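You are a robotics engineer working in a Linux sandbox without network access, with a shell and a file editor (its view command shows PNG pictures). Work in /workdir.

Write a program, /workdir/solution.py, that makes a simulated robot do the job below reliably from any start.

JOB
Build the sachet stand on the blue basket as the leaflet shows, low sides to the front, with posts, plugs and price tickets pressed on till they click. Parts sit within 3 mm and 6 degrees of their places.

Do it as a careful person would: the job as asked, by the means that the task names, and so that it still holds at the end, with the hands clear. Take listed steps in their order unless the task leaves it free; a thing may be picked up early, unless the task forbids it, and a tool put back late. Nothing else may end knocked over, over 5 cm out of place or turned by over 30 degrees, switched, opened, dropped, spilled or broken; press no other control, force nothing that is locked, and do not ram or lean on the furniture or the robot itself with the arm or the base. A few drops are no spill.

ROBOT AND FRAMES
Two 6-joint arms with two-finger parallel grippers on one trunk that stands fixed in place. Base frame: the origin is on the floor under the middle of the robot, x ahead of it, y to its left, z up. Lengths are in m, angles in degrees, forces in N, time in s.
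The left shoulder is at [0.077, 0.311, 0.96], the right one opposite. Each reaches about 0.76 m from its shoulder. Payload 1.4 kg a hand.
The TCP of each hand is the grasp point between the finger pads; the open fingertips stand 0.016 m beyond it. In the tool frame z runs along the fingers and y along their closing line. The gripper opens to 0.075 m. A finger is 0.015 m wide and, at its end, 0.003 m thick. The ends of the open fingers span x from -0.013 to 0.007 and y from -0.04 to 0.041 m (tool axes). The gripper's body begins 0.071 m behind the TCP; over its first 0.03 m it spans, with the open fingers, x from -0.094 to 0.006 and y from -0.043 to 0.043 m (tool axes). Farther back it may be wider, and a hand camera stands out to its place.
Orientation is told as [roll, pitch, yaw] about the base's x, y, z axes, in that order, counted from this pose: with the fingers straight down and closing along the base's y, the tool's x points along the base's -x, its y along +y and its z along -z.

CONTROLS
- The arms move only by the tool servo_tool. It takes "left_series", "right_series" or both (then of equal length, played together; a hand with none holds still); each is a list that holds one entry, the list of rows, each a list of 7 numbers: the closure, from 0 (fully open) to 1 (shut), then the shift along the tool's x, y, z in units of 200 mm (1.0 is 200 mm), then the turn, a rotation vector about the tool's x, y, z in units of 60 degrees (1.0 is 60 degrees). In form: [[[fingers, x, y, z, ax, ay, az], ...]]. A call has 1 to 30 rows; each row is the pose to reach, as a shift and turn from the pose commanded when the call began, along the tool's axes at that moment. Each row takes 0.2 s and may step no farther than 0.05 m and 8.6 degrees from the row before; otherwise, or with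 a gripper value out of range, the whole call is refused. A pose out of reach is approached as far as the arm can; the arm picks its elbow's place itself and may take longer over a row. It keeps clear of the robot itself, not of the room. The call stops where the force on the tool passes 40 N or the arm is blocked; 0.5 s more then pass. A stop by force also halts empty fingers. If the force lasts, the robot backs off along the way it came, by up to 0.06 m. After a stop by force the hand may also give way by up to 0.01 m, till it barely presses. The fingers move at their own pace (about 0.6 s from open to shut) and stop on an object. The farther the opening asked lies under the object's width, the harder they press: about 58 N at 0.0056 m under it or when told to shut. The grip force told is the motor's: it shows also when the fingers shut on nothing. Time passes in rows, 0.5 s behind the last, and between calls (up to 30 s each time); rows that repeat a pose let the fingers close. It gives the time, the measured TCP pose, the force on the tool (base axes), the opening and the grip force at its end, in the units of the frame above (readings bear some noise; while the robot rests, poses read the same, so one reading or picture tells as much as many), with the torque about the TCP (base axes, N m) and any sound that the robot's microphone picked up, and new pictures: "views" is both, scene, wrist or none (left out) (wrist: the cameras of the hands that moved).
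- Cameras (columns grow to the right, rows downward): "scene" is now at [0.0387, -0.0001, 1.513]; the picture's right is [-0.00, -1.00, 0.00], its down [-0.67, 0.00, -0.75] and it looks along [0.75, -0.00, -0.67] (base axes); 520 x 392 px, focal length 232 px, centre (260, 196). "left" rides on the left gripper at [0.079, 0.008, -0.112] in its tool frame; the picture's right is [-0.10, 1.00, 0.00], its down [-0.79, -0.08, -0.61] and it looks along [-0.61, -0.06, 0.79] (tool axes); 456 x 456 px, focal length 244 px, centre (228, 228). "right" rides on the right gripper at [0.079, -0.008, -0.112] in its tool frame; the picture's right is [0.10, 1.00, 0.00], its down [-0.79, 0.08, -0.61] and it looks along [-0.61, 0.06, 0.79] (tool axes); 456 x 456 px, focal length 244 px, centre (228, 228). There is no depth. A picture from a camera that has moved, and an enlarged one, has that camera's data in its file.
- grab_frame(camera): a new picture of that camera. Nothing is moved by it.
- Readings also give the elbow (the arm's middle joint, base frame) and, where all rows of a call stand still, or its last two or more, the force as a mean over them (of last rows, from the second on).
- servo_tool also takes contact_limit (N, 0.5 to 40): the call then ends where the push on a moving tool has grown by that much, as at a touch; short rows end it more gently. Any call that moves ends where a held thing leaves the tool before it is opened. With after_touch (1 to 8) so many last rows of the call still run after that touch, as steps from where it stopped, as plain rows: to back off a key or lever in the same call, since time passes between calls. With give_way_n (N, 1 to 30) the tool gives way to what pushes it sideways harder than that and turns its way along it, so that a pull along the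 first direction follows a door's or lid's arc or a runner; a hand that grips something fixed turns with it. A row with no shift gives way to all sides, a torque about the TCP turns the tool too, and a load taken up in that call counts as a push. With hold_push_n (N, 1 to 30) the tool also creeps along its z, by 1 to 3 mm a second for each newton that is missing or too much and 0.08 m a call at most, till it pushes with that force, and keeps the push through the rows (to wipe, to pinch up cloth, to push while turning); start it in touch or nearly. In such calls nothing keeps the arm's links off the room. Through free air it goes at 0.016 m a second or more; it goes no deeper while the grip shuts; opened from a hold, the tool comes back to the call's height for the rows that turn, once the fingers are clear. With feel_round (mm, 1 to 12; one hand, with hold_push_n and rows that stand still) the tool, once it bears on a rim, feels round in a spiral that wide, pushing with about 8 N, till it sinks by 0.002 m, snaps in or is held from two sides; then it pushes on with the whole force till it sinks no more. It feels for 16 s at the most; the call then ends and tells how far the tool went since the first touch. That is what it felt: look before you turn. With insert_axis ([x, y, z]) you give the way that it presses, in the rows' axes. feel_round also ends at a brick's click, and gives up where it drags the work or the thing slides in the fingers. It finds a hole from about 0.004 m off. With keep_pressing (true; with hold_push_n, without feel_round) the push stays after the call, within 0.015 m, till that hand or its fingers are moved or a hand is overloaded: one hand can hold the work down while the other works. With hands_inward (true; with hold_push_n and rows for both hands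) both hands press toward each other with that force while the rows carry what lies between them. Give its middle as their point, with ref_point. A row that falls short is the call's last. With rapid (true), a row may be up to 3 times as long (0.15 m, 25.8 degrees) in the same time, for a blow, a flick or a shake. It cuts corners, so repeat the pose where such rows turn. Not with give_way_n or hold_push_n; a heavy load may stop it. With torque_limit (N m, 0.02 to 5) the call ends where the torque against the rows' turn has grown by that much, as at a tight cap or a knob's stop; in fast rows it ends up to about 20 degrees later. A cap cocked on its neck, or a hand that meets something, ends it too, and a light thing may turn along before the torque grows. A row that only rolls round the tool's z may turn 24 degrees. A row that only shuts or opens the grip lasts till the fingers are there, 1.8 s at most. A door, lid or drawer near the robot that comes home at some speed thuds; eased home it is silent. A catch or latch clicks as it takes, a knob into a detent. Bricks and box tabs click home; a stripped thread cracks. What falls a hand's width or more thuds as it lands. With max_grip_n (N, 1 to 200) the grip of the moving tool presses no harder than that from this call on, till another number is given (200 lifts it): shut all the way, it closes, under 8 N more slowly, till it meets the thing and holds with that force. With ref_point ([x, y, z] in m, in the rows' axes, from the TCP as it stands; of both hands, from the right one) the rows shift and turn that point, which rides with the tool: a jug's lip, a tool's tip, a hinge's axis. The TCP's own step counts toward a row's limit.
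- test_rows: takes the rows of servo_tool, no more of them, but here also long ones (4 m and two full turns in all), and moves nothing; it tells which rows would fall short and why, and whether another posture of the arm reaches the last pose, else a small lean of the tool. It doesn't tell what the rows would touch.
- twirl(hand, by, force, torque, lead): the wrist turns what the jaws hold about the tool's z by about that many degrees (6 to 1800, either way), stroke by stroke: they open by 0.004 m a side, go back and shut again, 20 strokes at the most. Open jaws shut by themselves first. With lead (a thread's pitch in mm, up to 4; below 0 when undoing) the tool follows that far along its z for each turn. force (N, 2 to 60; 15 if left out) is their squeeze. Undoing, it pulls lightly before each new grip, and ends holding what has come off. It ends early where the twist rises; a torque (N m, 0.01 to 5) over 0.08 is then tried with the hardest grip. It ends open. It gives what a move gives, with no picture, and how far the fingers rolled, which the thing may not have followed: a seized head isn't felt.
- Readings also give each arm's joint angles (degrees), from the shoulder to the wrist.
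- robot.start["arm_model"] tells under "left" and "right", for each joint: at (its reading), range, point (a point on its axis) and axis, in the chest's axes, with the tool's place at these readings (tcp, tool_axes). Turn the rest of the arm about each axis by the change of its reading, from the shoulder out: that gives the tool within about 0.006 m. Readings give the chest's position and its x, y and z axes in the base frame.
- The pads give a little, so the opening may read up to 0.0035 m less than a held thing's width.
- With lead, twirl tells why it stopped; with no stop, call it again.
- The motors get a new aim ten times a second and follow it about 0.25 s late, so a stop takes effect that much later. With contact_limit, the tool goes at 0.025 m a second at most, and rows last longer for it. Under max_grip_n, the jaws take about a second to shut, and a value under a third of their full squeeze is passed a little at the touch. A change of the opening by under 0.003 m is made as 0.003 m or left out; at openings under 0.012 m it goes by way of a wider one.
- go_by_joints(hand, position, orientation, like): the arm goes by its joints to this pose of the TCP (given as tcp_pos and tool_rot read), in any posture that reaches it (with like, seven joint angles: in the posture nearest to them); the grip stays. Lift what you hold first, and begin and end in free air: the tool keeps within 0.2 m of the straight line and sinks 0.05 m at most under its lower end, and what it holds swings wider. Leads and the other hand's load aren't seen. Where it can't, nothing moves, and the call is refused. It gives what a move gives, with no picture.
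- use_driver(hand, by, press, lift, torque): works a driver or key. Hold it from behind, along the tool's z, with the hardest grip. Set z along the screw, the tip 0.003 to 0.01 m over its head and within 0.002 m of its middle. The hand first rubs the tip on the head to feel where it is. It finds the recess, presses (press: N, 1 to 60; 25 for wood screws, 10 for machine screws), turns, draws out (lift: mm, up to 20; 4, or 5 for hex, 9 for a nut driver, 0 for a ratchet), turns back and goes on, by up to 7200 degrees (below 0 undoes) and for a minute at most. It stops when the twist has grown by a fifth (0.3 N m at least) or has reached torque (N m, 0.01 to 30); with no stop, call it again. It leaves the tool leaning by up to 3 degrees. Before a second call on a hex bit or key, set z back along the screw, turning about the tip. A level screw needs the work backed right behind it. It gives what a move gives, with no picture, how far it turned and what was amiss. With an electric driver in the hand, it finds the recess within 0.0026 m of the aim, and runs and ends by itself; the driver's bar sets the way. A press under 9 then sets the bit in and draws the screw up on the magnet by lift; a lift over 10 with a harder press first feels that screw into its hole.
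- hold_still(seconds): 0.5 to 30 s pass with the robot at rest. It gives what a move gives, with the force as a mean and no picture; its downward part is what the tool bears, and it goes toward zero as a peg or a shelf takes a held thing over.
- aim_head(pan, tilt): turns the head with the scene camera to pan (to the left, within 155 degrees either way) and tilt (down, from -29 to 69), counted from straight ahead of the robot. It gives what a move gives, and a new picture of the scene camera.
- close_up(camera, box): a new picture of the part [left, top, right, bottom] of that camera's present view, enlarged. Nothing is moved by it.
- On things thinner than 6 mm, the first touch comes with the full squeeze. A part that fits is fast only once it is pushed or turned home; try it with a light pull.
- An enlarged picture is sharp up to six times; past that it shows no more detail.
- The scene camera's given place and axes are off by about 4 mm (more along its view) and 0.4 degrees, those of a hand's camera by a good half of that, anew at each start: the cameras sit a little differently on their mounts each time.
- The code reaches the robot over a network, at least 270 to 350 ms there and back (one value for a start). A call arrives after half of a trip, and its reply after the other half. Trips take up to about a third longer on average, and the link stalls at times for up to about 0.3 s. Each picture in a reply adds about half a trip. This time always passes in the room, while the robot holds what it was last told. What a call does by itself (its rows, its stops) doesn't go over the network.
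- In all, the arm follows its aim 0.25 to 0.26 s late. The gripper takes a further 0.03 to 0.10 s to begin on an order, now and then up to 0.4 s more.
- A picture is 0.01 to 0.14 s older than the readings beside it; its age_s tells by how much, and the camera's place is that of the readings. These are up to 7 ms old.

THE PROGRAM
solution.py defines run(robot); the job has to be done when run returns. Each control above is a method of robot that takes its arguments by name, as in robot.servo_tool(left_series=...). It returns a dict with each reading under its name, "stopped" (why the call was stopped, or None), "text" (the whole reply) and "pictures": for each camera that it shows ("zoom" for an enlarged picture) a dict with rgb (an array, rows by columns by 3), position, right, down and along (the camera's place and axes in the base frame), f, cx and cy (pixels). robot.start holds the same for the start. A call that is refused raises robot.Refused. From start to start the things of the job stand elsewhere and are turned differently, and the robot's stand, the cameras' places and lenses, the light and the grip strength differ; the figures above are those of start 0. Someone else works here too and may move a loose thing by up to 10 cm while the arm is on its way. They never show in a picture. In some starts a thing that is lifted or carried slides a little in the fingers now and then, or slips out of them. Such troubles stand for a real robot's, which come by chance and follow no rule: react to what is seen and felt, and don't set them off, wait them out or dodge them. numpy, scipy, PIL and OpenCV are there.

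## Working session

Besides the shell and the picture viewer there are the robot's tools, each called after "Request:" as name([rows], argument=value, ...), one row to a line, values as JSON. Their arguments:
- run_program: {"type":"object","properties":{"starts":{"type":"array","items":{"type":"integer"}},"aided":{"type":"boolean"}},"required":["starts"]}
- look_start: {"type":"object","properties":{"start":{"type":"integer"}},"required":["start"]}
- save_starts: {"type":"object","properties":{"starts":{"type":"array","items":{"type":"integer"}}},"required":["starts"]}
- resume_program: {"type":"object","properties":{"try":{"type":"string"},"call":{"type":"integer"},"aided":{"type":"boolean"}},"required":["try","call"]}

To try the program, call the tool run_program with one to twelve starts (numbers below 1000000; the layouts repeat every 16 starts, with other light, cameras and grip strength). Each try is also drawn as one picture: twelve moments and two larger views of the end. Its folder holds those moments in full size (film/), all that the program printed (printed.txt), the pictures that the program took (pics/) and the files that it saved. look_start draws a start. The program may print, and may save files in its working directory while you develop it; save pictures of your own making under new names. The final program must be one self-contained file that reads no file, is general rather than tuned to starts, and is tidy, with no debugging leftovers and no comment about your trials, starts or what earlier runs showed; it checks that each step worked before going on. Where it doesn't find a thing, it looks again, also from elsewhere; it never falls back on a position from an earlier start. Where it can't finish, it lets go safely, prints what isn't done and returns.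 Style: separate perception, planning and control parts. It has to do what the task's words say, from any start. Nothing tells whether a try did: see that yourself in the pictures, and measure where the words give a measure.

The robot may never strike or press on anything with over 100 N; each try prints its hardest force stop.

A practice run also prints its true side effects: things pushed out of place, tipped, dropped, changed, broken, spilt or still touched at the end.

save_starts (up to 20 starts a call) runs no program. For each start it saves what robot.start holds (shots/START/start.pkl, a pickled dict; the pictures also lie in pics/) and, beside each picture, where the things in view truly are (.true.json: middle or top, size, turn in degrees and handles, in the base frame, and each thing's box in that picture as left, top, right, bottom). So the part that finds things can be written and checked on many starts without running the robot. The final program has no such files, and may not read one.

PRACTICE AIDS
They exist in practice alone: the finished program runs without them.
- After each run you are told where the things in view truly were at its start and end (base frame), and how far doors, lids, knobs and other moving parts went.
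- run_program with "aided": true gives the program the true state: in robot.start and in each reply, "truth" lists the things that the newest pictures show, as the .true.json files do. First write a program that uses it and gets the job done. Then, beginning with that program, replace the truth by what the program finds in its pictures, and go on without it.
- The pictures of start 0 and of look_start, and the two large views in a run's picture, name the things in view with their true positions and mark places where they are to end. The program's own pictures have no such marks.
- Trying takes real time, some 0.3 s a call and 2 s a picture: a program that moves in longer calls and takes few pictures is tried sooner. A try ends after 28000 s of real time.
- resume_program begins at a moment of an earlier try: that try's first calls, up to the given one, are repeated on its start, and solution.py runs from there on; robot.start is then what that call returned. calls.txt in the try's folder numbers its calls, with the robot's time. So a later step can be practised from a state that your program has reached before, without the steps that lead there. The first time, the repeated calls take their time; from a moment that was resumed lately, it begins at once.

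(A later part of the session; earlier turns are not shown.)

```bash
cd /workdir && cat src/30_planning.py src/40_control.py
```

```text
# ======================================================================================
# Planning
# ======================================================================================

Plan = namedtuple("Plan", "cost hand grasp source_turn seat_turn")
Slide = namedtuple("Slide", "cost handle goal plan")
NO_PLAN = Plan(np.inf, None, None, None, None)
NO_SLIDE = Slide(np.inf, None, None, None)
EASY_MOVE = 6.0


def cheapest(options):
    return min(options, key=lambda option: option[0])


def pinch(point, heading, tilt, beyond):
    """Tool pose on a part, with `point` of the part between the pads, `beyond` mm past the TCP."""
    return pose(tool_axes(heading, tilt), np.array(point) * MM) @ shift_mm(0, 0, -beyond)


def grasps(kind):
    """Ways to hold a kind of part, each with a cost."""
    for tilt in range(20, 73, 4):
        cost = (tilt / 40) ** 2
        if kind == "post":
            yield cost, pinch((0, 0, 55), 0, tilt, 4)
        elif kind == "plug":
            yield cost, pinch((0, 0, 25), 0, tilt, 10)
        elif kind == "ticket":
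            yield cost, pinch((0, 0, 28), 0, tilt, 9)
        elif kind == "divider":
            yield cost, pinch((0, 0, 44), 0, tilt, 5)
        elif kind == "basket":
            for x, y in itertools.product((0, -15, -30), both(95)):
                yield cost - x / 15, pinch((x, y, 35), 0, tilt, 5)
        elif kind == "header":
            for end, heading, more in itertools.product(both(1), range(10, 61, 5), (-2, 0)):
                past_axis = (8 * np.sin(heading * DEG) - 1.8) / np.cos(heading * DEG)
                yield (cost + (55 - heading) ** 2 / 120,
                       pinch((0, 95 * end, 54), -heading * end, tilt + more, 16 - 0.8 * past_axis))
        else:
            yield cost, pinch((0, 0, 0), 0, tilt, 10)


def standing_off(kind, T, mm):
    """A tool pose backed away from a grasp: upward from a part, along the fingers from a handle."""
    return shift_mm(0, 0, mm) @ T if kind.feet else T @ shift_mm(0, 0, -mm)


def clearance(points, bodies, far=0.04):
    """Distance of each point from the table and the bodies, up to `far`."""
    distance = np.minimum(points[:, 2] - TABLE_Z, far)
    centre, radius = ball_round(points)
    for body in bodies:
        T = inv(body.world)
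        if np.linalg.norm(apply(T, centre) - body.ball[0]) < radius + body.ball[1] + far:
            local = apply(T, points)
            near = np.all((local > body.corners.min(0) - far) & (local < body.corners.max(0) + far), axis=1)
            if near.any():
                distance[near] = np.min([distance[near]] + [s.distance(local[near]) for s in body.solids], axis=0)
    return distance


class Sweep:
    """A hand at some opening, with what it carries, as points that have to keep clear of bodies."""

    def __init__(self, hand, opening, obstacles, carried=()):
        self.hand, self.obstacles = hand, obstacles
        jaws = [np.vstack([jaw.skin, jaw.corners[:4] + (0, 0, 3.7 * MM)]) + (0, k * opening / 2, 0)
                for jaw, k in zip(hand.fingers, both(1))]
        rest = [apply(inv(hand.world) @ body.world, body.skin) for body in (hand, hand.camera, *carried)]
        self.points = np.vstack(jaws + rest)
        self.margins = np.minimum(3 * MM + 0.08 * np.linalg.norm(self.points, axis=1), 12 * MM)

    def room(self, T):
        """The least clearance at a tool pose, as a share of the margin wished for."""
        return (clearance(apply(T, self.points), self.obstacles) / self.margins).min()

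    def passes(self, route, wanted):
        """Whether a route of joint positions keeps the wanted room, for the arm as well."""
        stations = np.vstack([np.linspace(a, b, 2 + int(np.abs(b - a) @ LEVERS / (2 * DEG)))[1:]
                              for a, b in zip(route, route[1:])])
        for q in np.random.default_rng(0).permutation(stations):
            links = [apply(T, link.skin[::5]) for link, T in zip(self.hand.links[1:], chain(self.hand.side, q)[2:])]
            if (self.room(self.hand.pose_at(q)) < wanted
                    or clearance(np.vstack(links), self.obstacles).min() < 15 * MM * wanted):
                return False
        return True


def strain(hand, T):
    """Cost of a posture: it grows near the joints' limits and as the wrist turns aside."""
    q = hand.joints_for(T)
    room = joint_room(q)
    return np.inf if room < 10 else (max(50 - room, 0) / 16) ** 2 + (q[4] / (40 * DEG)) ** 2 + max(22 - room, 0) / 2


def best_turn(sweep, place, grasp, kind):
    """Cost and turn of the best among a part's like-looking turns for the hand to be at a place."""
    turns = [pose(turn("z", angle)) for angle in range(0, 360, kind.symmetry)]
    best = (np.inf, turns[0])
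    for cost, k in sorted((strain(sweep.hand, place @ S @ grasp), k) for k, S in enumerate(turns)):
        if cost >= best[0]:
            break
        way = [standing_off(kind, place @ turns[k] @ grasp, mm) for mm in (0, 20, 45)]
        if joint_room(sweep.hand.joints_for(way[-1])) > 6 and sweep.room(way[0]) > 0.15:
            room = min(map(sweep.room, way))
            if room > 0.15:
                best = cheapest([best, (cost + 8 * max(1.2 - room, 0) ** 2, turns[k])])
    return best


def plan_move(part, seat, hands, things):
    """The best hand and grasp for taking a part to a seat."""
    kind, best = KINDS[part.kind], NO_PLAN
    for hand in hands:
        sweep = Sweep(hand, kind.opening * MM, [thing for thing in things if not thing.rides_on(part)])
        on_part = Sweep(hand, kind.opening * MM, [part])
        for cost, grasp in grasps(part.kind):
            taking, source_turn = best_turn(sweep, part.world, grasp, kind) if cost < best.cost else (np.inf, None)
            if cost + taking < best.cost and on_part.room(part.world @ grasp @ shift_mm(0, 0, -4)) > 0.3:
                putting, seat_turn = best_turn(sweep, seat, grasp, kind)
                best = cheapest([best, Plan(cost + taking + putting, hand, grasp, source_turn, seat_turn)])
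    return best


def plan_slide(basket, goal, hands, bench):
    """The best hold for sliding a basket, with all that it bears, to a goal on the table."""
    start, best = basket.world, NO_SLIDE
    others = [thing for thing in bench.things if not thing.rides_on(basket)]
    for handle, hand in itertools.product(bench.handles(basket), hands):
        kind = KINDS[handle.kind]
        before, after = (Sweep(hand, kind.opening * MM, things) for things in (bench.things, others))
        for cost, grasp in grasps(handle.kind):
            taking, S = best_turn(before, handle.world, grasp, kind) if cost < best.cost else (np.inf, np.eye(4))
            first, last = (T @ handle.local @ S @ grasp for T in (start, goal))
            cost += taking + strain(hand, last)
            if cost < best.cost:
                room = min(map(after.room, (between(first, last, 0.5), last, standing_off(kind, last, 30))))
                cost += 8 * max(1.2 - room, 0) ** 2 if room > 0.3 else np.inf
                best = cheapest([best, Slide(cost, handle, goal, Plan(cost, hand, grasp, S, S))])
    return best


def free_places(basket, things):
    """Places on the table to which a basket can slide, with a cost, the nearest first."""
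    start, others = basket.world, [thing for thing in things if not thing.rides_on(basket)]
    skin = np.vstack([apply(inv(start) @ t.world, t.skin[::3]) for t in things if t.rides_on(basket)]) + 0.01 * UP
    moves = itertools.product(range(-120, 16, 15), range(-105, 106, 15))
    for x, y in sorted(moves, key=lambda move: np.hypot(*move))[1:]:
        way = [shift_mm(k * x, k * y) @ start for k in (0.5, 1.0)]
        if all(clearance(apply(T, skin), others).min() > 8 * MM for T in way):
            yield 3 + np.hypot(x, y) / 25, way[-1]


def plan_help(part, bearer, seat, hands, bench, limit):
    """A slide of the part's basket or of the stand after which the move costs less than `limit`."""
    options = []
    for basket in {part.root, bearer.root} & set(bench.baskets.values()):
        start = basket.world
        for cost, goal in list(free_places(basket, bench.things)):
            if cost + EASY_MOVE < min([limit] + [option[0] + 1 for option in options]):
                basket.put(goal)
                options.append((cost + plan_move(part, bearer.world @ seat, hands, bench.things).cost, basket, goal))
                basket.put(start)
    for cost, basket, goal in sorted(options, key=lambda option: option[0]):
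        slide = plan_slide(basket, goal, hands, bench) if cost < limit else NO_SLIDE
        if slide.handle:
            return slide
    return NO_SLIDE


def plan_route(sweep, goal):
    """Joint positions that lead a hand to a pose with as much room as can be had, or None."""
    hand, ends = sweep.hand, (sweep.hand.world, goal)

    def aside(T, height, back):
        home = unit((ARM_BASE[hand.side] - T[:3, 3]) * (1, 1, 0))
        return hand.joints_for(pose(None, back * home + max(height - T[2, 3], 0) * UP) @ T)

    top, first, last = max(T[2, 3] for T in ends), hand.q, hand.joints_for(goal)
    routes = [[first, last]]
    for rise, *backs in itertools.product((-0.08, 0, 0.03, 0.07, 0.13, 0.2), (0, 0.06, 0.15), (0, 0.06, 0.15)):
        vias = [aside(T, top + rise, back) for T, back in zip(ends, backs)]
        if min(map(joint_room, vias)) > 5:
            routes.append([first, *vias, last])
    routes.sort(key=lambda route: np.linalg.norm(np.diff(route, axis=0), axis=1).sum())
    most = min(1.8, *map(sweep.room, ends))
    for wanted in (most - 0.2, min(most - 0.3, 0.6)):
        route = next((route for route in routes if sweep.passes(route, wanted)), None)
        route = route or winding_route(sweep, first, last, wanted)
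        if route:
            return route
    return None


def winding_route(sweep, first, last, wanted):
    """A route found by growing a random tree from each of its ends till the two meet, or None."""
    random, trees = np.random.default_rng(0), ([[first]], [[last]])

    def nearest(tree, q):
        return min(tree, key=lambda branch: np.abs(branch[-1] - q) @ LEVERS)

    for k in range(600):
        aim = first + random.uniform() * (last - first) + random.normal(size=6) * 8 * DEG / LEVERS
        branch = nearest(trees[k % 2], aim)
        q = branch[-1] + (aim - branch[-1]) * min(1, random.uniform(4, 25) * DEG / (np.abs(aim - branch[-1]) @ LEVERS))
        if joint_room(q) > 5 and sweep.passes([branch[-1], q], wanted):
            trees[k % 2].append(branch + [q])
            head, tail = (nearest(tree, q) for tree in trees)
            if sweep.passes([head[-1], tail[-1]], wanted):
                return head + tail[::-1]
    return None


def rest_pose(side):
    return pose(tool_axes(0, 15), (0.29, 0.45 if side == "left" else -0.45, 1.0))


def leaflet_steps():
    """The leaflet's order: kind and colour of each part, the basket that bears it and its place there."""
    for below, colour in zip((None, *TIERS), TIERS):
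        if below:
            yield "basket", colour, below, (0, 0, TIER)
        yield "ticket", colour, colour, (-60, TICKET_LEFT, LOW_RIM - CLIP)
        yield "divider", "white", colour, (0, 0, FLOOR)
        if colour != TIERS[-1]:
            for corner in ("rear right", "front right", "rear left", "front left"):
                yield "post", colour, colour, (*CORNERS[corner], RIM - PEG)
    yield "header", "yellow", TIERS[-1], (60, 0, RIM - PEG)
    for corner in ("front left", "front right"):
        yield "plug", "white", TIERS[-1], (*CORNERS[corner], RIM - PEG)


# ======================================================================================
# Control
# ======================================================================================

class Stopped(Trouble):
    """A move ended early."""


class Arm:
    """Moves one soft arm. All aims are joint readings; the commands lead them by the joints' play."""

    STIFFNESS = np.array([80.0, 80.0, 80.0, 10.0, 10.0, 10.0])
    PLAY = np.array([0.21, 0.97, 0.42, 0.42, 0.48, 0.42]) * DEG
    DROOP = np.array([0.0, -0.2, 0.0, -0.05, 0.0, 0.0]) * DEG
    NUDGE = np.array([0.08, 0.12, 0.15, 0.2, 0.25, 0.25]) * DEG
    FLEX = 0.6
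    WIDEST = 75 * MM

    def __init__(self, robot, hand):
        self.robot, self.hand, self.side = robot, hand, hand.side
        self.command = forward(self.side, hand.q)
        self.load = (0.0, np.zeros(3))
        self.closure = 0.0
        self.clicked = False
        self.adrift = True

    @property
    def aim(self):
        return inverse(self.side, self.command)

    def send(self, commands, **options):
        """Plays joint commands, one a row."""
        for first in range(0, len(commands), 30):
            poses = [forward(self.side, np.clip(q, *JOINT_RANGE.T)) for q in commands[first:first + 30]]
            scale = np.repeat([0.2, 60 * DEG], 3)
            rows = [[self.closure, *(to_vector(inv(self.command) @ T) / scale).tolist()] for T in poses]
            reply = self._heard(self.robot.servo_tool(**{self.side + "_series": [rows]}, **options))
            self.command = poses[-1]
            if reply["stopped"]:
                self.command, self.adrift = read_pose(reply, self.side), True
                self.anchor()
                raise Stopped(reply["stopped"])

    def glide(self, commands, pace, **options):
        """Leads the command through joint positions at `pace` degrees a row, easing into the last."""
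        route = np.array([self.aim, *commands])
        way = np.r_[0, np.cumsum(np.abs(np.diff(route, axis=0)) @ LEVERS + 1e-9)] / DEG
        strides = [0.0]
        while sum(strides) < way[-1]:
            strides.append(min(pace, 0.12 + 1.7 * strides[-1]))
        at = np.cumsum(strides[::-1]) / sum(strides) * way[-1]
        self.send(np.column_stack([np.interp(at, way, joint) for joint in route.T]), **options)

    def follow(self, route, pace=3.5, play=PLAY):
        """Moves through joint readings, taking up each joint's play as it turns round."""
        commands, q = [], self.hand.q
        lead = np.clip(self.aim - q - self.sag(q), -2.5 * self.PLAY, 2.5 * self.PLAY)
        for goal in route:
            way = np.sign(goal - q)
            lead = lead + way * np.maximum(play - way * lead, 0) * ramp(np.abs(goal - q), 0, self.NUDGE)
            commands += [q + lead + self.sag(q), goal + lead + self.sag(goal)]
            q = goal
        self.glide(commands, pace)

    def line(self, T, pace=1.0, play=PLAY):
        """Moves the hand straight to a true pose."""
        start = self.hand.world
        count = 1 + int(np.linalg.norm(T[:3, 3] - start[:3, 3]) / (15 * MM))
        self.follow([self.hand.joints_for(between(start, T, k / count)) for k in range(1, count + 1)], pace, play)

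    def shift(self, mm, pace=1.0):
        self.line(shift_mm(*mm) @ self.hand.world, pace)

    def settle(self, T, within, points=((0, 0, 0),)):
        """Creeps to a true pose till `points` (in the hand's axes) are `within` mm of their places."""
        play = 0.85 * self.PLAY
        for attempt in range(9):
            miss = (apply(T, points) - apply(self.hand.world, points)) / MM
            twist = to_vector(inv(T) @ self.hand.world)[3:]
            worst = max(np.hypot(*miss.T[:2]).max() / within, abs(miss[:, 2].mean()) / 1.4, np.abs(twist).max() / DEG)
            if worst < 1 + 0.12 * attempt:
                return
            goal = T @ from_vector(np.r_[0, 0, 0, np.clip(twist, -0.15 * DEG, 0.15 * DEG)])
            goal[:3, 3] += (apply(T, points) - apply(goal, points)).mean(0)
            before, wanted = self.hand.q, self.hand.joints_for(goal)
            self.line(goal, 0.7, play)
            overshoot = np.sign(wanted - before) * (self.hand.q - wanted)
            play = np.maximum(play - np.maximum(overshoot, 0), 0.3 * self.PLAY)

    def sag(self, q):
        """The lead that bears the arm and its load."""
        return self.DROOP + self.yielding(q, self.load[0] * UP, self.load[1])

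    def yielding(self, q, force, point):
        """How far the joints give under a force at a point given in the hand's axes."""
        push = self.hand.pose_at(q)[:3, :3].T @ force
        return jacobian(self.side, q).T @ np.r_[push, np.cross(point, push)] / self.STIFFNESS

    def bear(self, T, force, point):
        """Pushes with a force through a point, on something that keeps the hand at the true pose T."""
        q = self.hand.joints_for(T)
        way = np.sign(np.round((self.hand.joints_for(pose(None, 3 * MM * unit(force)) @ T) - q) / self.NUDGE))
        self.glide([q + self.sag(q) + self.PLAY * way + self.yielding(q, force, point)], 1.5)

    def press(self, point, hardest=23):
        """Presses straight down through a point of the hand, harder and harder till it clicks or gives way."""
        T = self.hand.world.copy()
        with contextlib.suppress(Stopped):
            for force in (4, 7, 10, *range(13, hardest + 1, 2)):
                if self.clicked or (T - self.hand.world)[2, 3] / MM > 5 + self.FLEX * force:
                    break
                self.bear(T, -force * UP, point)
            self.bear(T, -0.1 * UP, point)

    def relax(self):
        """Takes all push off the hand where it stands."""
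        self.glide([self.hand.q + self.sag(self.hand.q)], 3.0)

    def fingers(self, width, **options):
        self.closure = float(np.clip(1 - width / self.WIDEST, 0, 1))
        self.send([self.aim] * 2, **options)

    def anchor(self):
        """Sets the command anew where it is no longer known exactly."""
        T = forward(self.side, self.hand.q)
        angles = Rotation.from_matrix(T[:3, :3] @ FINGERS_DOWN).as_euler("xyz", degrees=True).tolist()
        if self.adrift:
            with contextlib.suppress(self.robot.Refused):
                self._heard(self.robot.go_by_joints(hand=self.side, position=T[:3, 3].tolist(), orientation=angles))
                self.command, self.adrift = T, False

    def _heard(self, reply):
        self.hand.feel(reply)
        self.clicked |= "snap" in str(reply.get("heard"))
        return reply
```

```bash
cd /workdir && cat src/50_job.py dev.py build.py show.sh; cat exp/ed.py exp/off.py
```

```text
# ======================================================================================
# The job
# ======================================================================================

class Builder:
    FRESH_GRIP = spread([1.5, 0.5, 1.5], [1, 2, 1])
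    CARRIED_GRIP = spread([2, 0.4, 2], [1, 4, 1])
    SLID_GRIP = spread([6, 0.5, 6], [1, 14, 1])
    TAPS = ((0, 0), (-1, 0), (1, 0), (-0.5, 1.2), (0.5, -1.2), (-2, 0), (2, 0))
    STILL_GRIP = spread([0.4, 0.2, 0.4], [0.3, 0.7, 0.3])

    def __init__(self, robot):
        self.bench = Bench()
        self.hands = [Hand(side, robot.start) for side in HANDS]
        self.arms = {hand: Arm(robot, hand) for hand in self.hands}
        self.eyes = Eyes(robot, self.bench, self.hands)
        self.done = 0
        self.home = None

    def get_ready(self):
        for arm in self.arms.values():
            arm.follow([inverse(arm.side, rest_pose(arm.side))])
            arm.anchor()
        self.eyes.survey()
        for hand, side in zip(self.hands, (1, -1)):
            for _ in range(3):
                self.travel(hand, pose(tool_axes(-15 * side, 8), (0.42, 0.22 * side - 0.03, 0.91)))
                if self.eyes.meet(hand):
                    break
                self.take_stock()

    def take_stock(self):
        """Takes the hands out of the way and looks where everything is."""
        for hand in self.hands:
            self.park(hand)
        self.eyes.survey()

    def park(self, hand):
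        if np.linalg.norm((hand.world - rest_pose(hand.side))[:3, 3]) > 0.05:
            self._go(hand, rest_pose(hand.side))

    def travel(self, hand, goal):
        for other in self.hands:
            if other is not hand:
                self.park(other)
        self._go(hand, goal)

    def _go(self, hand, goal):
        arm, carried = self.arms[hand], self.bench.group(hand)
        sweep = Sweep(hand, hand.width, [thing for thing in self.eyes.known() if thing not in carried], carried)
        arm.anchor()
        if sweep.room(hand.world) < 0.8:
            up, back = shift_mm(0, 0, 35) @ hand.world, hand.world @ shift_mm(0, 0, -35)
            arm.line(up if carried or sweep.room(up) > min(sweep.room(back), 0.8) else back)
        route = plan_route(sweep, goal)
        if route is None:
            raise Trouble(f"there is no free way for the {hand.side} hand")
        arm.follow(route[1:])

    def build(self):
        for kind, colour, bearer, at in list(leaflet_steps())[self.done:]:
            parts = [thing for thing in self.bench.things
                     if (thing.kind, thing.colour) == (kind, colour) and not thing.rides_on(self.bench.stand)]
            part = min(parts, key=lambda part: part.world[1, 3])
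            self.insist(self.mount, part, self.bench.baskets[bearer], shift_mm(*at))
            self.done += 1
        self.insist(self.put_stand_back)
        self.take_stock()

    def insist(self, action, *arguments):
        """Carries out an action; after trouble it looks at everything again and tries anew."""
        for attempt in range(5, -1, -1):
            try:
                if self.eyes.unsure:
                    self.take_stock()
                return action(*arguments)
            except Trouble as trouble:
                if not attempt:
                    raise
                print(f"{trouble}; looking again")
                self.eyes.unsure = True
                self.check_grips()

    def check_grips(self):
        for hand in self.hands:
            for part in self.bench.group(hand):
                if hand.width < 0.3 * KINDS[part.kind].width * MM:
                    self.take_stock()
                    raise RuntimeError(f"the {part.name} slipped out of the hand")

    def mount(self, part, bearer, seat):
        if part.root not in self.hands:
            plan = plan_move(part, bearer.world @ seat, self.hands, self.eyes.known())
            if plan.cost > 2 * EASY_MOVE:
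                slide = plan_help(part, bearer, seat, self.hands, self.bench, plan.cost)
                if slide.handle:
                    self.slide(slide)
                    plan = plan_move(part, bearer.world @ seat, self.hands, self.eyes.known())
            if plan is NO_PLAN:
                raise Trouble(f"no hand can take the {part.name}")
            part.local = part.local @ plan.source_turn
            self.seat_turn = plan.seat_turn
            self.pick(plan.hand, part, plan.grasp)
        self.place(part.root, part, bearer, seat @ self.seat_turn)

    def put_stand_back(self):
        stand = self.bench.stand
        if self.home is not None and np.linalg.norm((stand.world - self.home)[:3, 3]) > 35 * MM:
            slide = plan_slide(stand, self.home, self.hands, self.bench)
            if slide is NO_SLIDE:
                raise Trouble("the stand cannot be slid back")
            self.slide(slide)

    def slide(self, slide):
        """Slides a basket, with all that it bears, over the table."""
        handle, basket, hand = slide.handle, slide.handle.parent, slide.plan.hand
        arm, kind = self.arms[hand], KINDS[handle.kind]
        if basket is self.bench.stand and self.home is None:
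            self.home = basket.world
        handle.local = handle.local @ slide.plan.source_turn
        self.take_hold(hand, handle, slide.plan.grasp)
        held = inv(hand.world) @ basket.world
        arm.line(slide.goal @ inv(held), 0.5)
        arm.relax()
        arm.fingers(kind.opening * MM)
        moved = hand.world @ held
        basket.put(on_table(*moved[:2, 3], yaw_of(moved)))
        basket.doubt = spread([5, 5, 0], [0, 0, 3])
        arm.line(standing_off(kind, hand.world, kind.overlap + 28))
        self.eyes.look(hand, self.close_views(hand, basket))

    def take_hold(self, hand, part, grasp):
        arm, kind, eyes = self.arms[hand], KINDS[part.kind], self.eyes

        def at(mm):
            return standing_off(kind, part.world @ grasp, mm)

        arm.fingers(kind.opening * MM)
        self.travel(hand, at(kind.overlap + 28))
        eyes.look(hand, [eyes.hand_view(hand)], [part])
        arm.settle(at(kind.overlap + 8), 2.0)
        arm.line(at(5))
        eyes.look(hand, [eyes.hand_view(hand)], search=False)
        arm.settle(at(0), 1.0)
        arm.fingers(0)
        if not -3.5 < hand.width / MM - kind.width < 1.5 or hand.width < 0.8 * MM:
            arm.fingers(kind.opening * MM)
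            raise Trouble(f"the fingers did not close on the {part.name}")

    def pick(self, hand, part, grasp):
        arm, kind, eyes = self.arms[hand], KINDS[part.kind], self.eyes
        self.take_hold(hand, part, grasp)
        hand.grip.local = np.eye(4)
        part.attach(hand.grip)
        part.local[1, 3] -= (part.local @ grasp)[1, 3]
        eyes.look(hand, [eyes.hand_view(hand)], slack={hand.grip: self.FRESH_GRIP}, search=False)
        arm.load = (kind.weight, apply(inv(hand.world) @ part.world, part.ball[0]))
        start = hand.world
        for rise in (8, kind.depth + 4, kind.depth + 30):
            arm.line(shift_mm(0, 0, rise) @ start)
        self.look_at_load(hand, part, self.close_views(hand, part), self.CARRIED_GRIP)

    def look_at_load(self, hand, part, views, slack, *others):
        """Fits a held part, and searches wider if it has slid in the fingers."""
        try:
            self.eyes.look(hand, views, [part, *others], {hand.grip: slack}, slack is self.CARRIED_GRIP)
        except Trouble:
            self.eyes.look(hand, views, [part, *others], {hand.grip: self.SLID_GRIP})

    def close_views(self, hand, part):
        whole = self.eyes.hand_view(hand)
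        centre = apply(part.world, (0, 0, 15 * MM))
        if part.ball[1] > 0.05:
            return [whole, self.eyes.scene_view(centre, 4.5)]
        return [whole, self.eyes.hand_view(hand, whole, centre, 3), self.eyes.scene_view(centre, 6)]

    def place(self, hand, part, bearer, seat):
        arm, kind, eyes = self.arms[hand], KINDS[part.kind], self.eyes
        arm.clicked = False
        self.insert(hand, part, bearer, seat)
        if kind.shoulder:
            eyes.look(hand, [eyes.hand_view(hand)], slack={hand.grip: self.STILL_GRIP}, search=False)
            if np.abs((inv(bearer.world @ seat) @ part.world)[:3, 3] / (3.5, 4, 6)).max() > MM:
                raise Trouble(f"the {part.name} went down beside its place")
            arm.press(apply(inv(hand.world), part.world[:3, 3]))
        arm.load = (0.0, np.zeros(3))
        arm.relax()
        arm.fingers(kind.opening * MM)
        part.attach(bearer)
        part.local = seat.copy()
        arm.shift((0, 0, kind.overlap + 10))
        eyes.look(hand, self.close_views(hand, part), [part], {part: spread([1, 1, 4], 2)})
        miss = to_vector(inv(seat) @ part.local)
        if kind.shoulder and not arm.clicked:
            self.tamp(hand, part)
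            miss[2] = 0
        arm.shift((0, 0, 15))
        if kind.shoulder and not arm.clicked:
            raise Trouble(f"the {part.name} did not click")
        if not arm.clicked and (np.linalg.norm(miss[:3]) > 2.5 * MM or np.linalg.norm(miss[3:5]) > 4 * DEG):
            raise Trouble(f"the {part.name} does not sit in its place")
        part.local = seat.copy()

    def insert(self, hand, part, bearer, seat):
        """Lowers a held part into its seat; where it lands on a rim, it is lifted and aimed a little aside."""
        arm, kind = self.arms[hand], KINDS[part.kind]
        feet = np.array([(x, y, 0) for x, y in kind.feet]) * MM
        clear_of_rear_wall, to_rear_wall = (-6, 0.5) if part.kind == "divider" else (0, 0)

        def held():
            return inv(hand.world) @ part.world

        def at(*mm):
            return bearer.world @ shift_mm(*mm) @ seat @ inv(held())

        def height():
            return apply(inv(bearer.world @ seat) @ part.world, feet)[:, 2].mean() / MM

        self.travel(hand, at(clear_of_rear_wall, 0, kind.depth + 28))
        self.look_at_load(hand, part, [self.eyes.hand_view(hand)], self.CARRIED_GRIP, bearer)
        arm.line(at(clear_of_rear_wall, 0, kind.depth + 10))
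        for x, y in self.TAPS:
            self.look_at_load(hand, part, self.close_views(hand, part), self.FRESH_GRIP)
            arm.settle(at(x + to_rear_wall, y, kind.depth + 3.5), kind.within, apply(held(), feet))
            for way in (7, 4, 3):
                if height() > kind.depth - 4.5:
                    arm.shift((0, 0, -way), 0.5)
            if height() <= kind.depth - 4.5:
                break
            arm.relax()
            arm.line(at(0, 0, kind.depth + 8))
        else:
            raise Trouble(f"the {part.name} does not find its way in")
        for left in (12, 2.5, 4.5):
            if height() > left:
                arm.shift((0, 0, -min(height() - 0.5, 12)), 0.7)
        if height() > 7:
            raise Trouble(f"the {part.name} sticks on its way in")

    def tamp(self, hand, part):
        """Pushes a part home with the fingertips on its shoulder, where a grip would slide."""
        arm, kind = self.arms[hand], KINDS[part.kind]
        tip = np.array([5, 0, 15.5]) * MM
        T = hand.world.copy()
        T[:3, 3] += apply(part.world, (0, 0, kind.shoulder * MM)) - apply(T, tip)
        arm.settle(shift_mm(0, 0, 6) @ T, 1.0)
        arm.fingers((11 if part.kind == "post" else 4) * MM)
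        arm.line(shift_mm(0, 0, -1) @ T, 0.5)
        arm.press(tip, 33)
        arm.shift((0, 0, 20))


def run(robot):
    builder = Builder(robot)
    builder.get_ready()
    builder.build()
# ---- development hooks ----
import pickle as _pk, time as _tm, traceback as _tb, os as _os
np.set_printoptions(suppress=True, precision=2, linewidth=200)
_D = dict(call=0, pic=0, log=[], n=0, truth=[])
class _Rec:
    def __init__(s, robot): s._r = robot; s.start = robot.start; s.Refused = robot.Refused
    def __getattr__(s, name):
        def f(**kw):
            r = getattr(s._r, name)(**kw); _D['call'] += 1
            if r.get('pictures'): _D['pic'] += 1
            if r.get('truth'): _D['truth'] = r['truth']
            _D['log'].append((name, kw, {**r, 'pictures': {k: {**p, 'rgb': None} for k, p in r.get('pictures', {}).items()}}))
            if 'time' in r: _D['last'] = r
            extra = [l for l in r['text'].split('\n') if any(w in l for w in ('sound', 'click', 'thud', 'heard', 'short', 'left the', 'reach'))]
            if r['stopped'] or extra: print('   !! call', _D['call'], r['stopped'] or '', extra)
            return r
        return f
def _overlay(fit, view, k=1.5):
    im = (255 * (np.clip(view.rgb, 0, 255)[:, :, ::-1] / 255) ** 0.8).astype(np.uint8)
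    im = cv2.resize(im, None, fx=k, fy=k, interpolation=cv2.INTER_CUBIC)
    for e, h in fit.matches:
        if e.view is view:
            uv = (view.project(apply(e.body.world, e.points))[0] + 0.5) * k - 0.5
            for q, ok in zip(uv, h): cv2.circle(im, (int(q[0] * 16), int(q[1] * 16)), 16, (255, 255, 0) if ok else (255, 0, 255), -1, cv2.LINE_AA, 4)
    return im
_run0 = Fit.run
def _run(s, *a, **k):
    t = _tm.process_time(); _run0(s, *a, **k); _D['n'] += 1
    if not s.views: return s
    ims = [_overlay(s, v) for v in s.views]; H = max(i.shape[0] for i in ims)
    cv2.imwrite('fit%03d.jpg' % _D['n'], np.hstack([np.pad(i, ((0, H - i.shape[0]), (0, 4), (0, 0))) for i in ims]))
    out = []
    for f, a0 in zip(s.frames, s.anchors):
        v = to_vector(inv(a0) @ f.local); b = [x for x in s.bodies if x.rides_on(f)]
        sh, n = s.support(*b) if b else (0, 0)
        if isinstance(f, Thing): out.append('%s %.2f/%d %.1f' % (f.name[:6], sh, n, np.linalg.norm(v[:3]) * 1e3))
        else: out.append('%s %s%s' % (f.name, np.round(v[:3] * 1e3, 1), np.round(v[3:] / DEG, 1)) + (' %.2f/%d' % (sh, n) if n and not isinstance(f, Hand) else ''))
    print('   fit%03d c%d p%d %.1fs %.2f/%d |' % (_D['n'], _D['call'], _D['pic'], _tm.process_time() - t, *s.support()), ' | '.join(out))
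    return s
Fit.run = _run
_job = run
def run(robot):
    t = _tm.time()
    try: _job(_Rec(robot))
    except Exception: print(_tb.format_exc())
    _pk.dump((dict(robot.start), _D['log']), open('log.pkl', 'wb'))
    print('calls', _D['call'], 'pics', _D['pic'], 'real %.0f s' % (_tm.time() - t), 'cpu %.0f' % _tm.process_time(), ' ' * 2500)
if 'Builder' in globals():
    _LAST = globals().get('_LAST', 99)
    def _dump(b):
        fr = b.bench.things + [h.grip for h in b.hands]
        return dict(call=_D['call'], b={k: v for k, v in vars(b).items() if k in ('done', 'home', 'seat_turn')},
            things=[(t.local, t.doubt, None if t.parent is None else fr.index(t.parent)) for t in b.bench.things],
            hands=[({k: getattr(h, k) for k in ('state', 'covariance', 'gain', 'q', 'seen_at', 'width', 'mount')}, h.camera.local, h.grip.local,
                    {k: getattr(b.arms[h], k) for k in ('command', 'load', 'closure', 'adrift')}) for h in b.hands],
            eyes=({k: getattr(b.eyes, k) for k in ('camera_doubt', 'gain')}, {**b.eyes.whole, 'rgb': None}, b.eyes.head.local, b.eyes.camera.local, [fr.index(t) for t in b.eyes.missing]))
    def _load(b, d):
        fr = b.bench.things + [h.grip for h in b.hands]; vars(b).update(d['b'])
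        for t, (l, c, p) in zip(b.bench.things, d['things']): t.local, t.doubt, t.parent = l.copy(), c, None if p is None else fr[p]
        for h, (v, c, g, a) in zip(b.hands, d['hands']):
            vars(h).update({k: np.copy(x) if isinstance(x, np.ndarray) else x for k, x in v.items()}); h.camera.local, h.grip.local = c, g; vars(b.arms[h]).update(a); h._place()
        v, w, b.eyes.head.local, b.eyes.camera.local, m = d['eyes']; vars(b.eyes).update(v)
        b.eyes.whole = {**w, 'rgb': np.zeros((392, 520, 3))}; b.eyes.missing = {fr[k] for k in m}
    _init0 = Builder.__init__
    def _init(s, robot):
        _D['b'] = s
        if '_SNAP' not in globals(): return _init0(s, robot)
        import base64
        d = _pk.loads(base64.b64decode(_SNAP)); _D['call'] = d['call']; _D['last'] = d['last']
        pic = dict(right=[1, 0, 0], down=[0, 1, 0], along=[0, 0, 1], position=[0, 0, 0])
        robot.start = {**d['last'], 'pictures': dict(left=pic, right=pic)}
        _init0(s, robot); _load(s, d); s.get_ready = lambda: None
    Builder.__init__ = _init
    def _snap(name):
        with open('snaps.pkl', 'ab') as f: _pk.dump((name, {**_dump(_D['b']), 'pic': _D['pic'], 'last': {k: v for k, v in _D['last'].items() if k not in ('pictures', 'text', 'truth')}}), f)
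    _mount0 = Builder.mount
    def _mount(s, part, bearer, seat, *a, **k):
        print('=== step', s.done, part.name, 'call', _D['call'], 'time', _D['last']['time'], 'cpu %.0f' % _tm.process_time())
        _snap('step%d' % s.done); _D['part'] = (part, bearer, seat)
        if s.done >= _LAST: raise RuntimeError('dev stop')
        return _mount0(s, part, bearer, seat, *a, **k)
    Builder.mount = _mount
    _look0 = Eyes.look
    def _look(s, *a, **k):
        _snap('fit%03d' % (_D['n'] + 1)); r = _look0(s, *a, **k); _say('seen'); return r
    Eyes.look = _look
    _survey0 = Eyes.survey
    def _survey(s, *a, **k):
        if s.whole: _snap('survey%d' % _D['call'])
        r = _survey0(s, *a, **k); print('   survey: missing', [t.name for t in s.missing]); return r
    Eyes.survey = _survey
    def _say(tag, arm=None):
        if 'part' not in _D: return
        part, bearer, seat = _D['part']; M = inv(bearer.world @ seat) @ part.world
        if np.linalg.norm(M[:3, 3]) > 0.045: return
        yaw = (yaw_of(M) + KINDS[part.kind].symmetry / 2) % KINDS[part.kind].symmetry - KINDS[part.kind].symmetry / 2
        print('     %s c%d' % (tag, _D['call']), np.round(M[:3, 3] / MM, 1), np.round([M[0, 2] / DEG, M[1, 2] / DEG, yaw], 1), 'F', _D['last'][arm.side + '_force'] if arm else '')
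    def _hook(name):
        f0 = getattr(Arm, name)
        def f(s, *a, **k):
            c = _D['call']; r = f0(s, *a, **k)
            if name == 'settle':
                m = to_vector(inv(a[0]) @ s.hand.world); print('   settle', _D['call'] - c, np.round(a[0][:3, :3] @ m[:3] / MM, 1), np.round(m[3:] / DEG, 1))
            if name == 'fingers' and a[0] == 0: print('   width', s.hand.width)
            _say(name + (' %.0f' % np.linalg.norm(a[1]) if name == 'bear' else ''), s); return r
        setattr(Arm, name, f)
    for _n in ('settle', 'shift', 'bear', 'fingers'): _hook(_n)
    _hold0 = Builder.take_hold
    def _hold(s, hand, part, grasp, *a, **k):
        print('   hold', hand.side, part.name, 'tilt %.0f' % (180 - lean_of(grasp)), 'hd %.0f' % yaw_of(grasp @ pose(turn('y', 180))), np.round(grasp[:3, 3] / MM), 'q', np.round(hand.joints_for(part.world @ grasp) / DEG))
        return _hold0(s, hand, part, grasp, *a, **k)
    Builder.take_hold = _hold
"""build.py [extra files]: concatenates src/*.py (+ dev hooks + extras) into solution.py; 'final' = src only"""
import glob,sys
a=sys.argv[1:]
s=''.join(open(f).read() for f in sorted(glob.glob('/workdir/src/*.py'))).rstrip()+'\n'
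if a!=['final']:
    for f in a+['/workdir/dev.py']: s+='\n\n'+open(f).read()
open('/workdir/solution.py','w').write(s); print(len(s.splitlines()),'lines')
#!/bin/bash
# show.sh run from to : printed.txt between steps, compact
awk -v a="$2" -v b="$3" '/^=== step/{s=$3} s!=""&&s>=a&&s<=b' runs/$1/printed.txt | sed -E 's/ +/ /g; s/\[ /[/g; s/ \]/]/g; s/ p[0-9]+ [0-9.]+s//; s/\| [a-z ]{5,6} +(0\.[6-9]|1\.0)[0-9]\/[0-9]+ 0\.[0-9] ?//g; s/\| [a-z ]{5,6} +0.00\/0 0.0 ?//g; s/-0\.([] ])/0\1/g; s/\.([] ])/\1/g; s/,//g' | cut -c1-220
def sub(f,a,b,n=1):
    f='/workdir/'+f
    s=open(f).read(); assert s.count(a)>=1,(f,a); assert n==0 or s.count(a)==1,('many',f,a); open(f,'w').write(s.replace(a,b))
def cut(f,a,z,b):
    """replace from marker a up to (not including) marker z (None = end)"""
    f='/workdir/'+f
    s=open(f).read(); assert s.count(a)==1,(f,a,s.count(a)); i=s.index(a); j=len(s) if z is None else s.index(z,i+1); open(f,'w').write(s[:i]+b+s[j:])
"""offline replay helpers"""
from tools import *
import sys,os
np.set_printoptions(suppress=True,precision=2,linewidth=200)
S=lib(*sorted(glob.glob('/workdir/src/*.py')))
_dev=open('/workdir/dev.py').read()
import textwrap
exec(textwrap.dedent(_dev[_dev.index('    def _dump(b)'):_dev.index('    _init0 =')]),S.__dict__)
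def snaps(run):
    out={}
    with open(f'/workdir/runs/{run}/snaps.pkl','rb') as f:
        while 1:
            try: k,d=pickle.load(f); out.setdefault(k,d)
            except EOFError: return out
class Run:
    def __init__(s,run):
        s.run=run; s.start,s.log=pickle.load(open(f'/workdir/runs/{run}/log.pkl','rb')); s.snaps=snaps(run)
        files=[f for f in sorted(glob.glob(f'/workdir/runs/{run}/pics/*.png'),key=lambda f:int(os.path.basename(f).split('_')[0])) if '/000_' not in f]
        calls=[n for n,(a,kw,r) in enumerate(s.log) if r['pictures']]
        s.files=dict(zip(calls,files)); s.ok=len(files)==len(calls)
    def pic(s,n):
        p=dict(list(s.log[n][2]['pictures'].values())[0]); p['rgb']=cv2.imread(s.files[n])[:,:,::-1].copy(); return p
    def builder(s,key):
        b=S.Builder(types.SimpleNamespace(start=s.start)); S._load(b,s.snaps[key]); return b
    def views(s,b,key):
        n=s.snaps[key]['call']-1; out=[]; hand=None
        while n in s.files:
            cam=s.log[n][1].get('camera','scene'); p=s.pic(n)
            if cam=='scene': out.insert(0,S.View(p,b.eyes.camera,b.eyes.gain))
            else: hand=b.hands[S.HANDS.index(cam)]; out.insert(0,S.View(p,hand.camera,hand.gain))
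            n-=1
        return hand,out
```

```bash
cd /workdir && cat exp/t34.py; echo ------; cat exp/t37.py; ls -la /tmp/poses.pkl; cat exp/t33.py | head -50; ls runs
```

```text
from off import *
import re
D={}
for run in sys.argv[1:]:
    run=run.replace('runs/',''); sn=snaps(run); txt=open(f'runs/{run}/printed.txt').read(); keys=list(sn)
    for m in re.finditer(r'(fit\d+) c(\d+) p\d+ \S+ (\S+)/(\d+) \| (left|right) \[(.*?)\]\[(.*?)\]',txt):
        k,c,sup,n,h=m.groups()[:5]
        if k not in sn or k==keys[-1] or float(sup)<.68 or int(n)<250: continue
        v,cam,_,a=sn[k]['hands'][S.HANDS.index(h)]; v2=sn[keys[keys.index(k)+1]]['hands'][S.HANDS.index(h)][0]
        H=S.Hand.__new__(S.Hand); H.side=h; H.state=v2['state']
        lead=S.inverse(h,a['command'])-v['q']
        if run=='014_start4' and h=='left': lead*=0
        D.setdefault((run,h),[]).append((v['q']-lead*[.36,.055,.055,.055,.09,.055],H.pose_at(v['q']),a['load'][0],sn[k]['things'][0][0][:2,3]))
pickle.dump(D,open('/tmp/poses.pkl','wb'))
------
from t35 import *
def solve(h,L,spec,base=(8,8,1),tool=2,trot=.25,brot=0,jrot=0,link=0,tilt=0):
    n=feats(h,L[0][0],0,spec).shape[1]; x=np.zeros(n+9+3+6+4+2); ts=np.r_[[tool*1e-3]*3,[trot*DEG]*3]
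    for it in range(3):
        A=[];y=[]
        for q,T,load,_ in L:
            F=feats(h,q,load,spec); qq=q+F@x[:n]; ch=S.chain(h,qq); P=ch[-1]; J=S.jacobian(h,qq); Rt=P[:3,:3].T; Z=np.zeros((3,3))
            G=np.c_[np.r_[Rt*base*1e-3,Z],np.diag(ts),np.r_[Z,Rt*brot*DEG],np.r_[0*J[:3],J[3:]]*jrot*DEG,np.r_[Rt@np.array([ch[0][:3,0]]+[c[:3,2] for c in ch[1:4]]).T*link*1e-3,np.zeros((3,4))],np.r_[Rt@np.cross(np.eye(3)[:2],P[:3,3]-[.6,0,.74]).T,Rt[:,:2]]*tilt*DEG]
            P=P@S.from_vector(G@x[n:])
            A.append(np.c_[J@F,G]*W[:,None]); y.append(S.to_vector(S.inv(P)@T)*W)
        A=np.vstack(A)/2;y=np.concatenate(y)/2; H=A.T@A+np.eye(len(x)); dx=np.linalg.solve(H,A.T@y-x); x+=dx
    r=y-A@dx
    return x,n,(r.reshape(-1,6)*2).std(0)*[.7,.7,.7,.12,.12,.12],r@r+x@x+np.linalg.slogdet(H)[1]
if __name__=='__main__':
  for spec in (dict(off=2.5,slope=.7,sag=1.5),):
    for kw in (dict(),dict(base=(15,5,2)),dict(jrot=2.5),dict(jrot=2.5,brot=1),dict(link=5),dict(tilt=.7),dict(tilt=.7,brot=.7),dict(brot=.7,link=5),dict(brot=.7,base=(15,5,2))):
        out=[solve(h,L,spec,**kw) for (run,h),L in D.items()]; print(kw,np.mean([o[2] for o in out],0),round(sum(o[3] for o in out)))
  for (run,h),L in D.items():
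    x,n,r,c=solve(h,L,dict(off=2.5,slope=.7,sag=1.5),brot=1,jrot=2.5,link=5); print(run[9:],h[0],'off',(x[:6]*2.5).round(1),'sag',(x[12:15]*1.5).round(1),'base',(x[15:18]*[8,8,1]).round(),'true',(D[run,'right'][0][3]*1e3-true.get(run[9:],np.nan)).round(),'brot',x[24:27].round(1),'jrot',(x[27:33]*2.5).round(1),(x[33:37]*5).round())
-rw-r--r-- 1 agent agent 311794 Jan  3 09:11 /tmp/poses.pkl
from jd import *
import re
rows=[]; deltas=(.04,.07,.1,.13,.17,.22)
for run in sys.argv[1:]:
    run=run.replace('runs/',''); sn=snaps(run); txt=open(f'runs/{run}/printed.txt').read(); last={}; M=moves(run); B={}
    for h,L in M.items():
        b=np.zeros((len(deltas),6)); B[h]=[]; dl=np.array(deltas)[:,None]
        for m in L:
            q=m['q0']; path=[]
            for c in m['cmds']: q=np.clip(q,c-S.Arm.PLAY/S.DEG*1.2,c+S.Arm.PLAY/S.DEG*1.2); path.append(q)
            path=np.array(path); path+=np.linspace(0,1,len(path)+1)[1:,None]*(m['q1']-path[-1]); q=m['q0']
            big=np.abs(np.diff(path,axis=0)).sum(0)-np.abs(path[-1]-path[0])>1
            path[:,~big]=m['q1'][~big]
            for p in path: b=np.clip(b-(p-q),-dl,dl); q=p
            B[h].append((m['n'],b))
    for m in re.finditer(r'(fit\d+) c(\d+) p\d+ \S+ (\S+)/(\d+) \| (left|right) \[(.*?)\]\[(.*?)\]',txt):
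        k,c,sup,n,h=m.groups()[:5]
        if k not in sn or (run[-2:]=='t4' and h=='left') or run[-2:]=='14': continue
        v,_,_,a=sn[k]['hands'][S.HANDS.index(h)]; q=v['q']; lead=(S.inverse(h,a['command'])-q)/S.DEG
        lead=np.vstack([lead,[b for n,b in B[h] if n<=int(c)][-1]])
        d=np.array([float(x) for x in (m[6]+' '+m[7]).split()])
        if h in last and np.abs(q-last[h][0]).max()<12*S.DEG and float(sup)>.75 and last[h][2]>.75 and int(c)-last[h][3]<15 and abs(d[0])<2.5: rows.append((S.jacobian(h,q),lead,last[h][1],d,run[-2:]+h[0],a['load'][0]-last[h][4]))
        last[h]=(q,lead,float(sup),int(c),a['load'][0])
rows=[r for r in rows if abs(r[5])<.3]
print(len(rows))
W=np.r_[1,1,1,5,5,5]; sc=np.r_[[S.DEG*1e3]*3,1,1,1]
def reg(fs,rows=rows,show=True):
    A=np.vstack([np.hstack([J*(sc*W)[:,None]*(f(a)-f(b)) for f in fs]) for J,a,b,d,*_ in rows]); y=np.concatenate([r[3]*W for r in rows])
    x=np.linalg.lstsq(A,y,rcond=None)[0]; r=(y-A@x).reshape(-1,6)
    print(np.round(x,2).tolist(),'after',r.std(0)/W)
reg([lambda l:0*l[0]]);reg([lambda l:l[0]])
for i,d in enumerate(deltas): print(d,end=' '); reg([lambda l:l[0],lambda l:l[i+1]])
import matplotlib; matplotlib.use('Agg'); import matplotlib.pyplot as P
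f,ax=P.subplots(1,2,figsize=(12,4)); y=[r[3][1]*np.sign(r[0][1,0]) for r in rows]
ax[0].plot([r[1][0,0]-r[2][0,0] for r in rows],y,'.',ms=3); ax[1].plot([r[1][3,0]-r[2][3,0]+np.random.randn()*.004 for r in rows],y,'.',ms=3); f.savefig('/tmp/m.png')
002_start1
003_start11
004_start11
005_start11
006_start11
007_start0
007_start10
007_start3
007_start5
008_start0
009_start0
009_start3
010_start11
011_start11
012_start0
012_start10
012_start12
012_start14
012_start3
012_start4
013_start3
014_start0
014_start1
014_start10
014_start12
014_start14
014_start2
014_start4
014_start5
```

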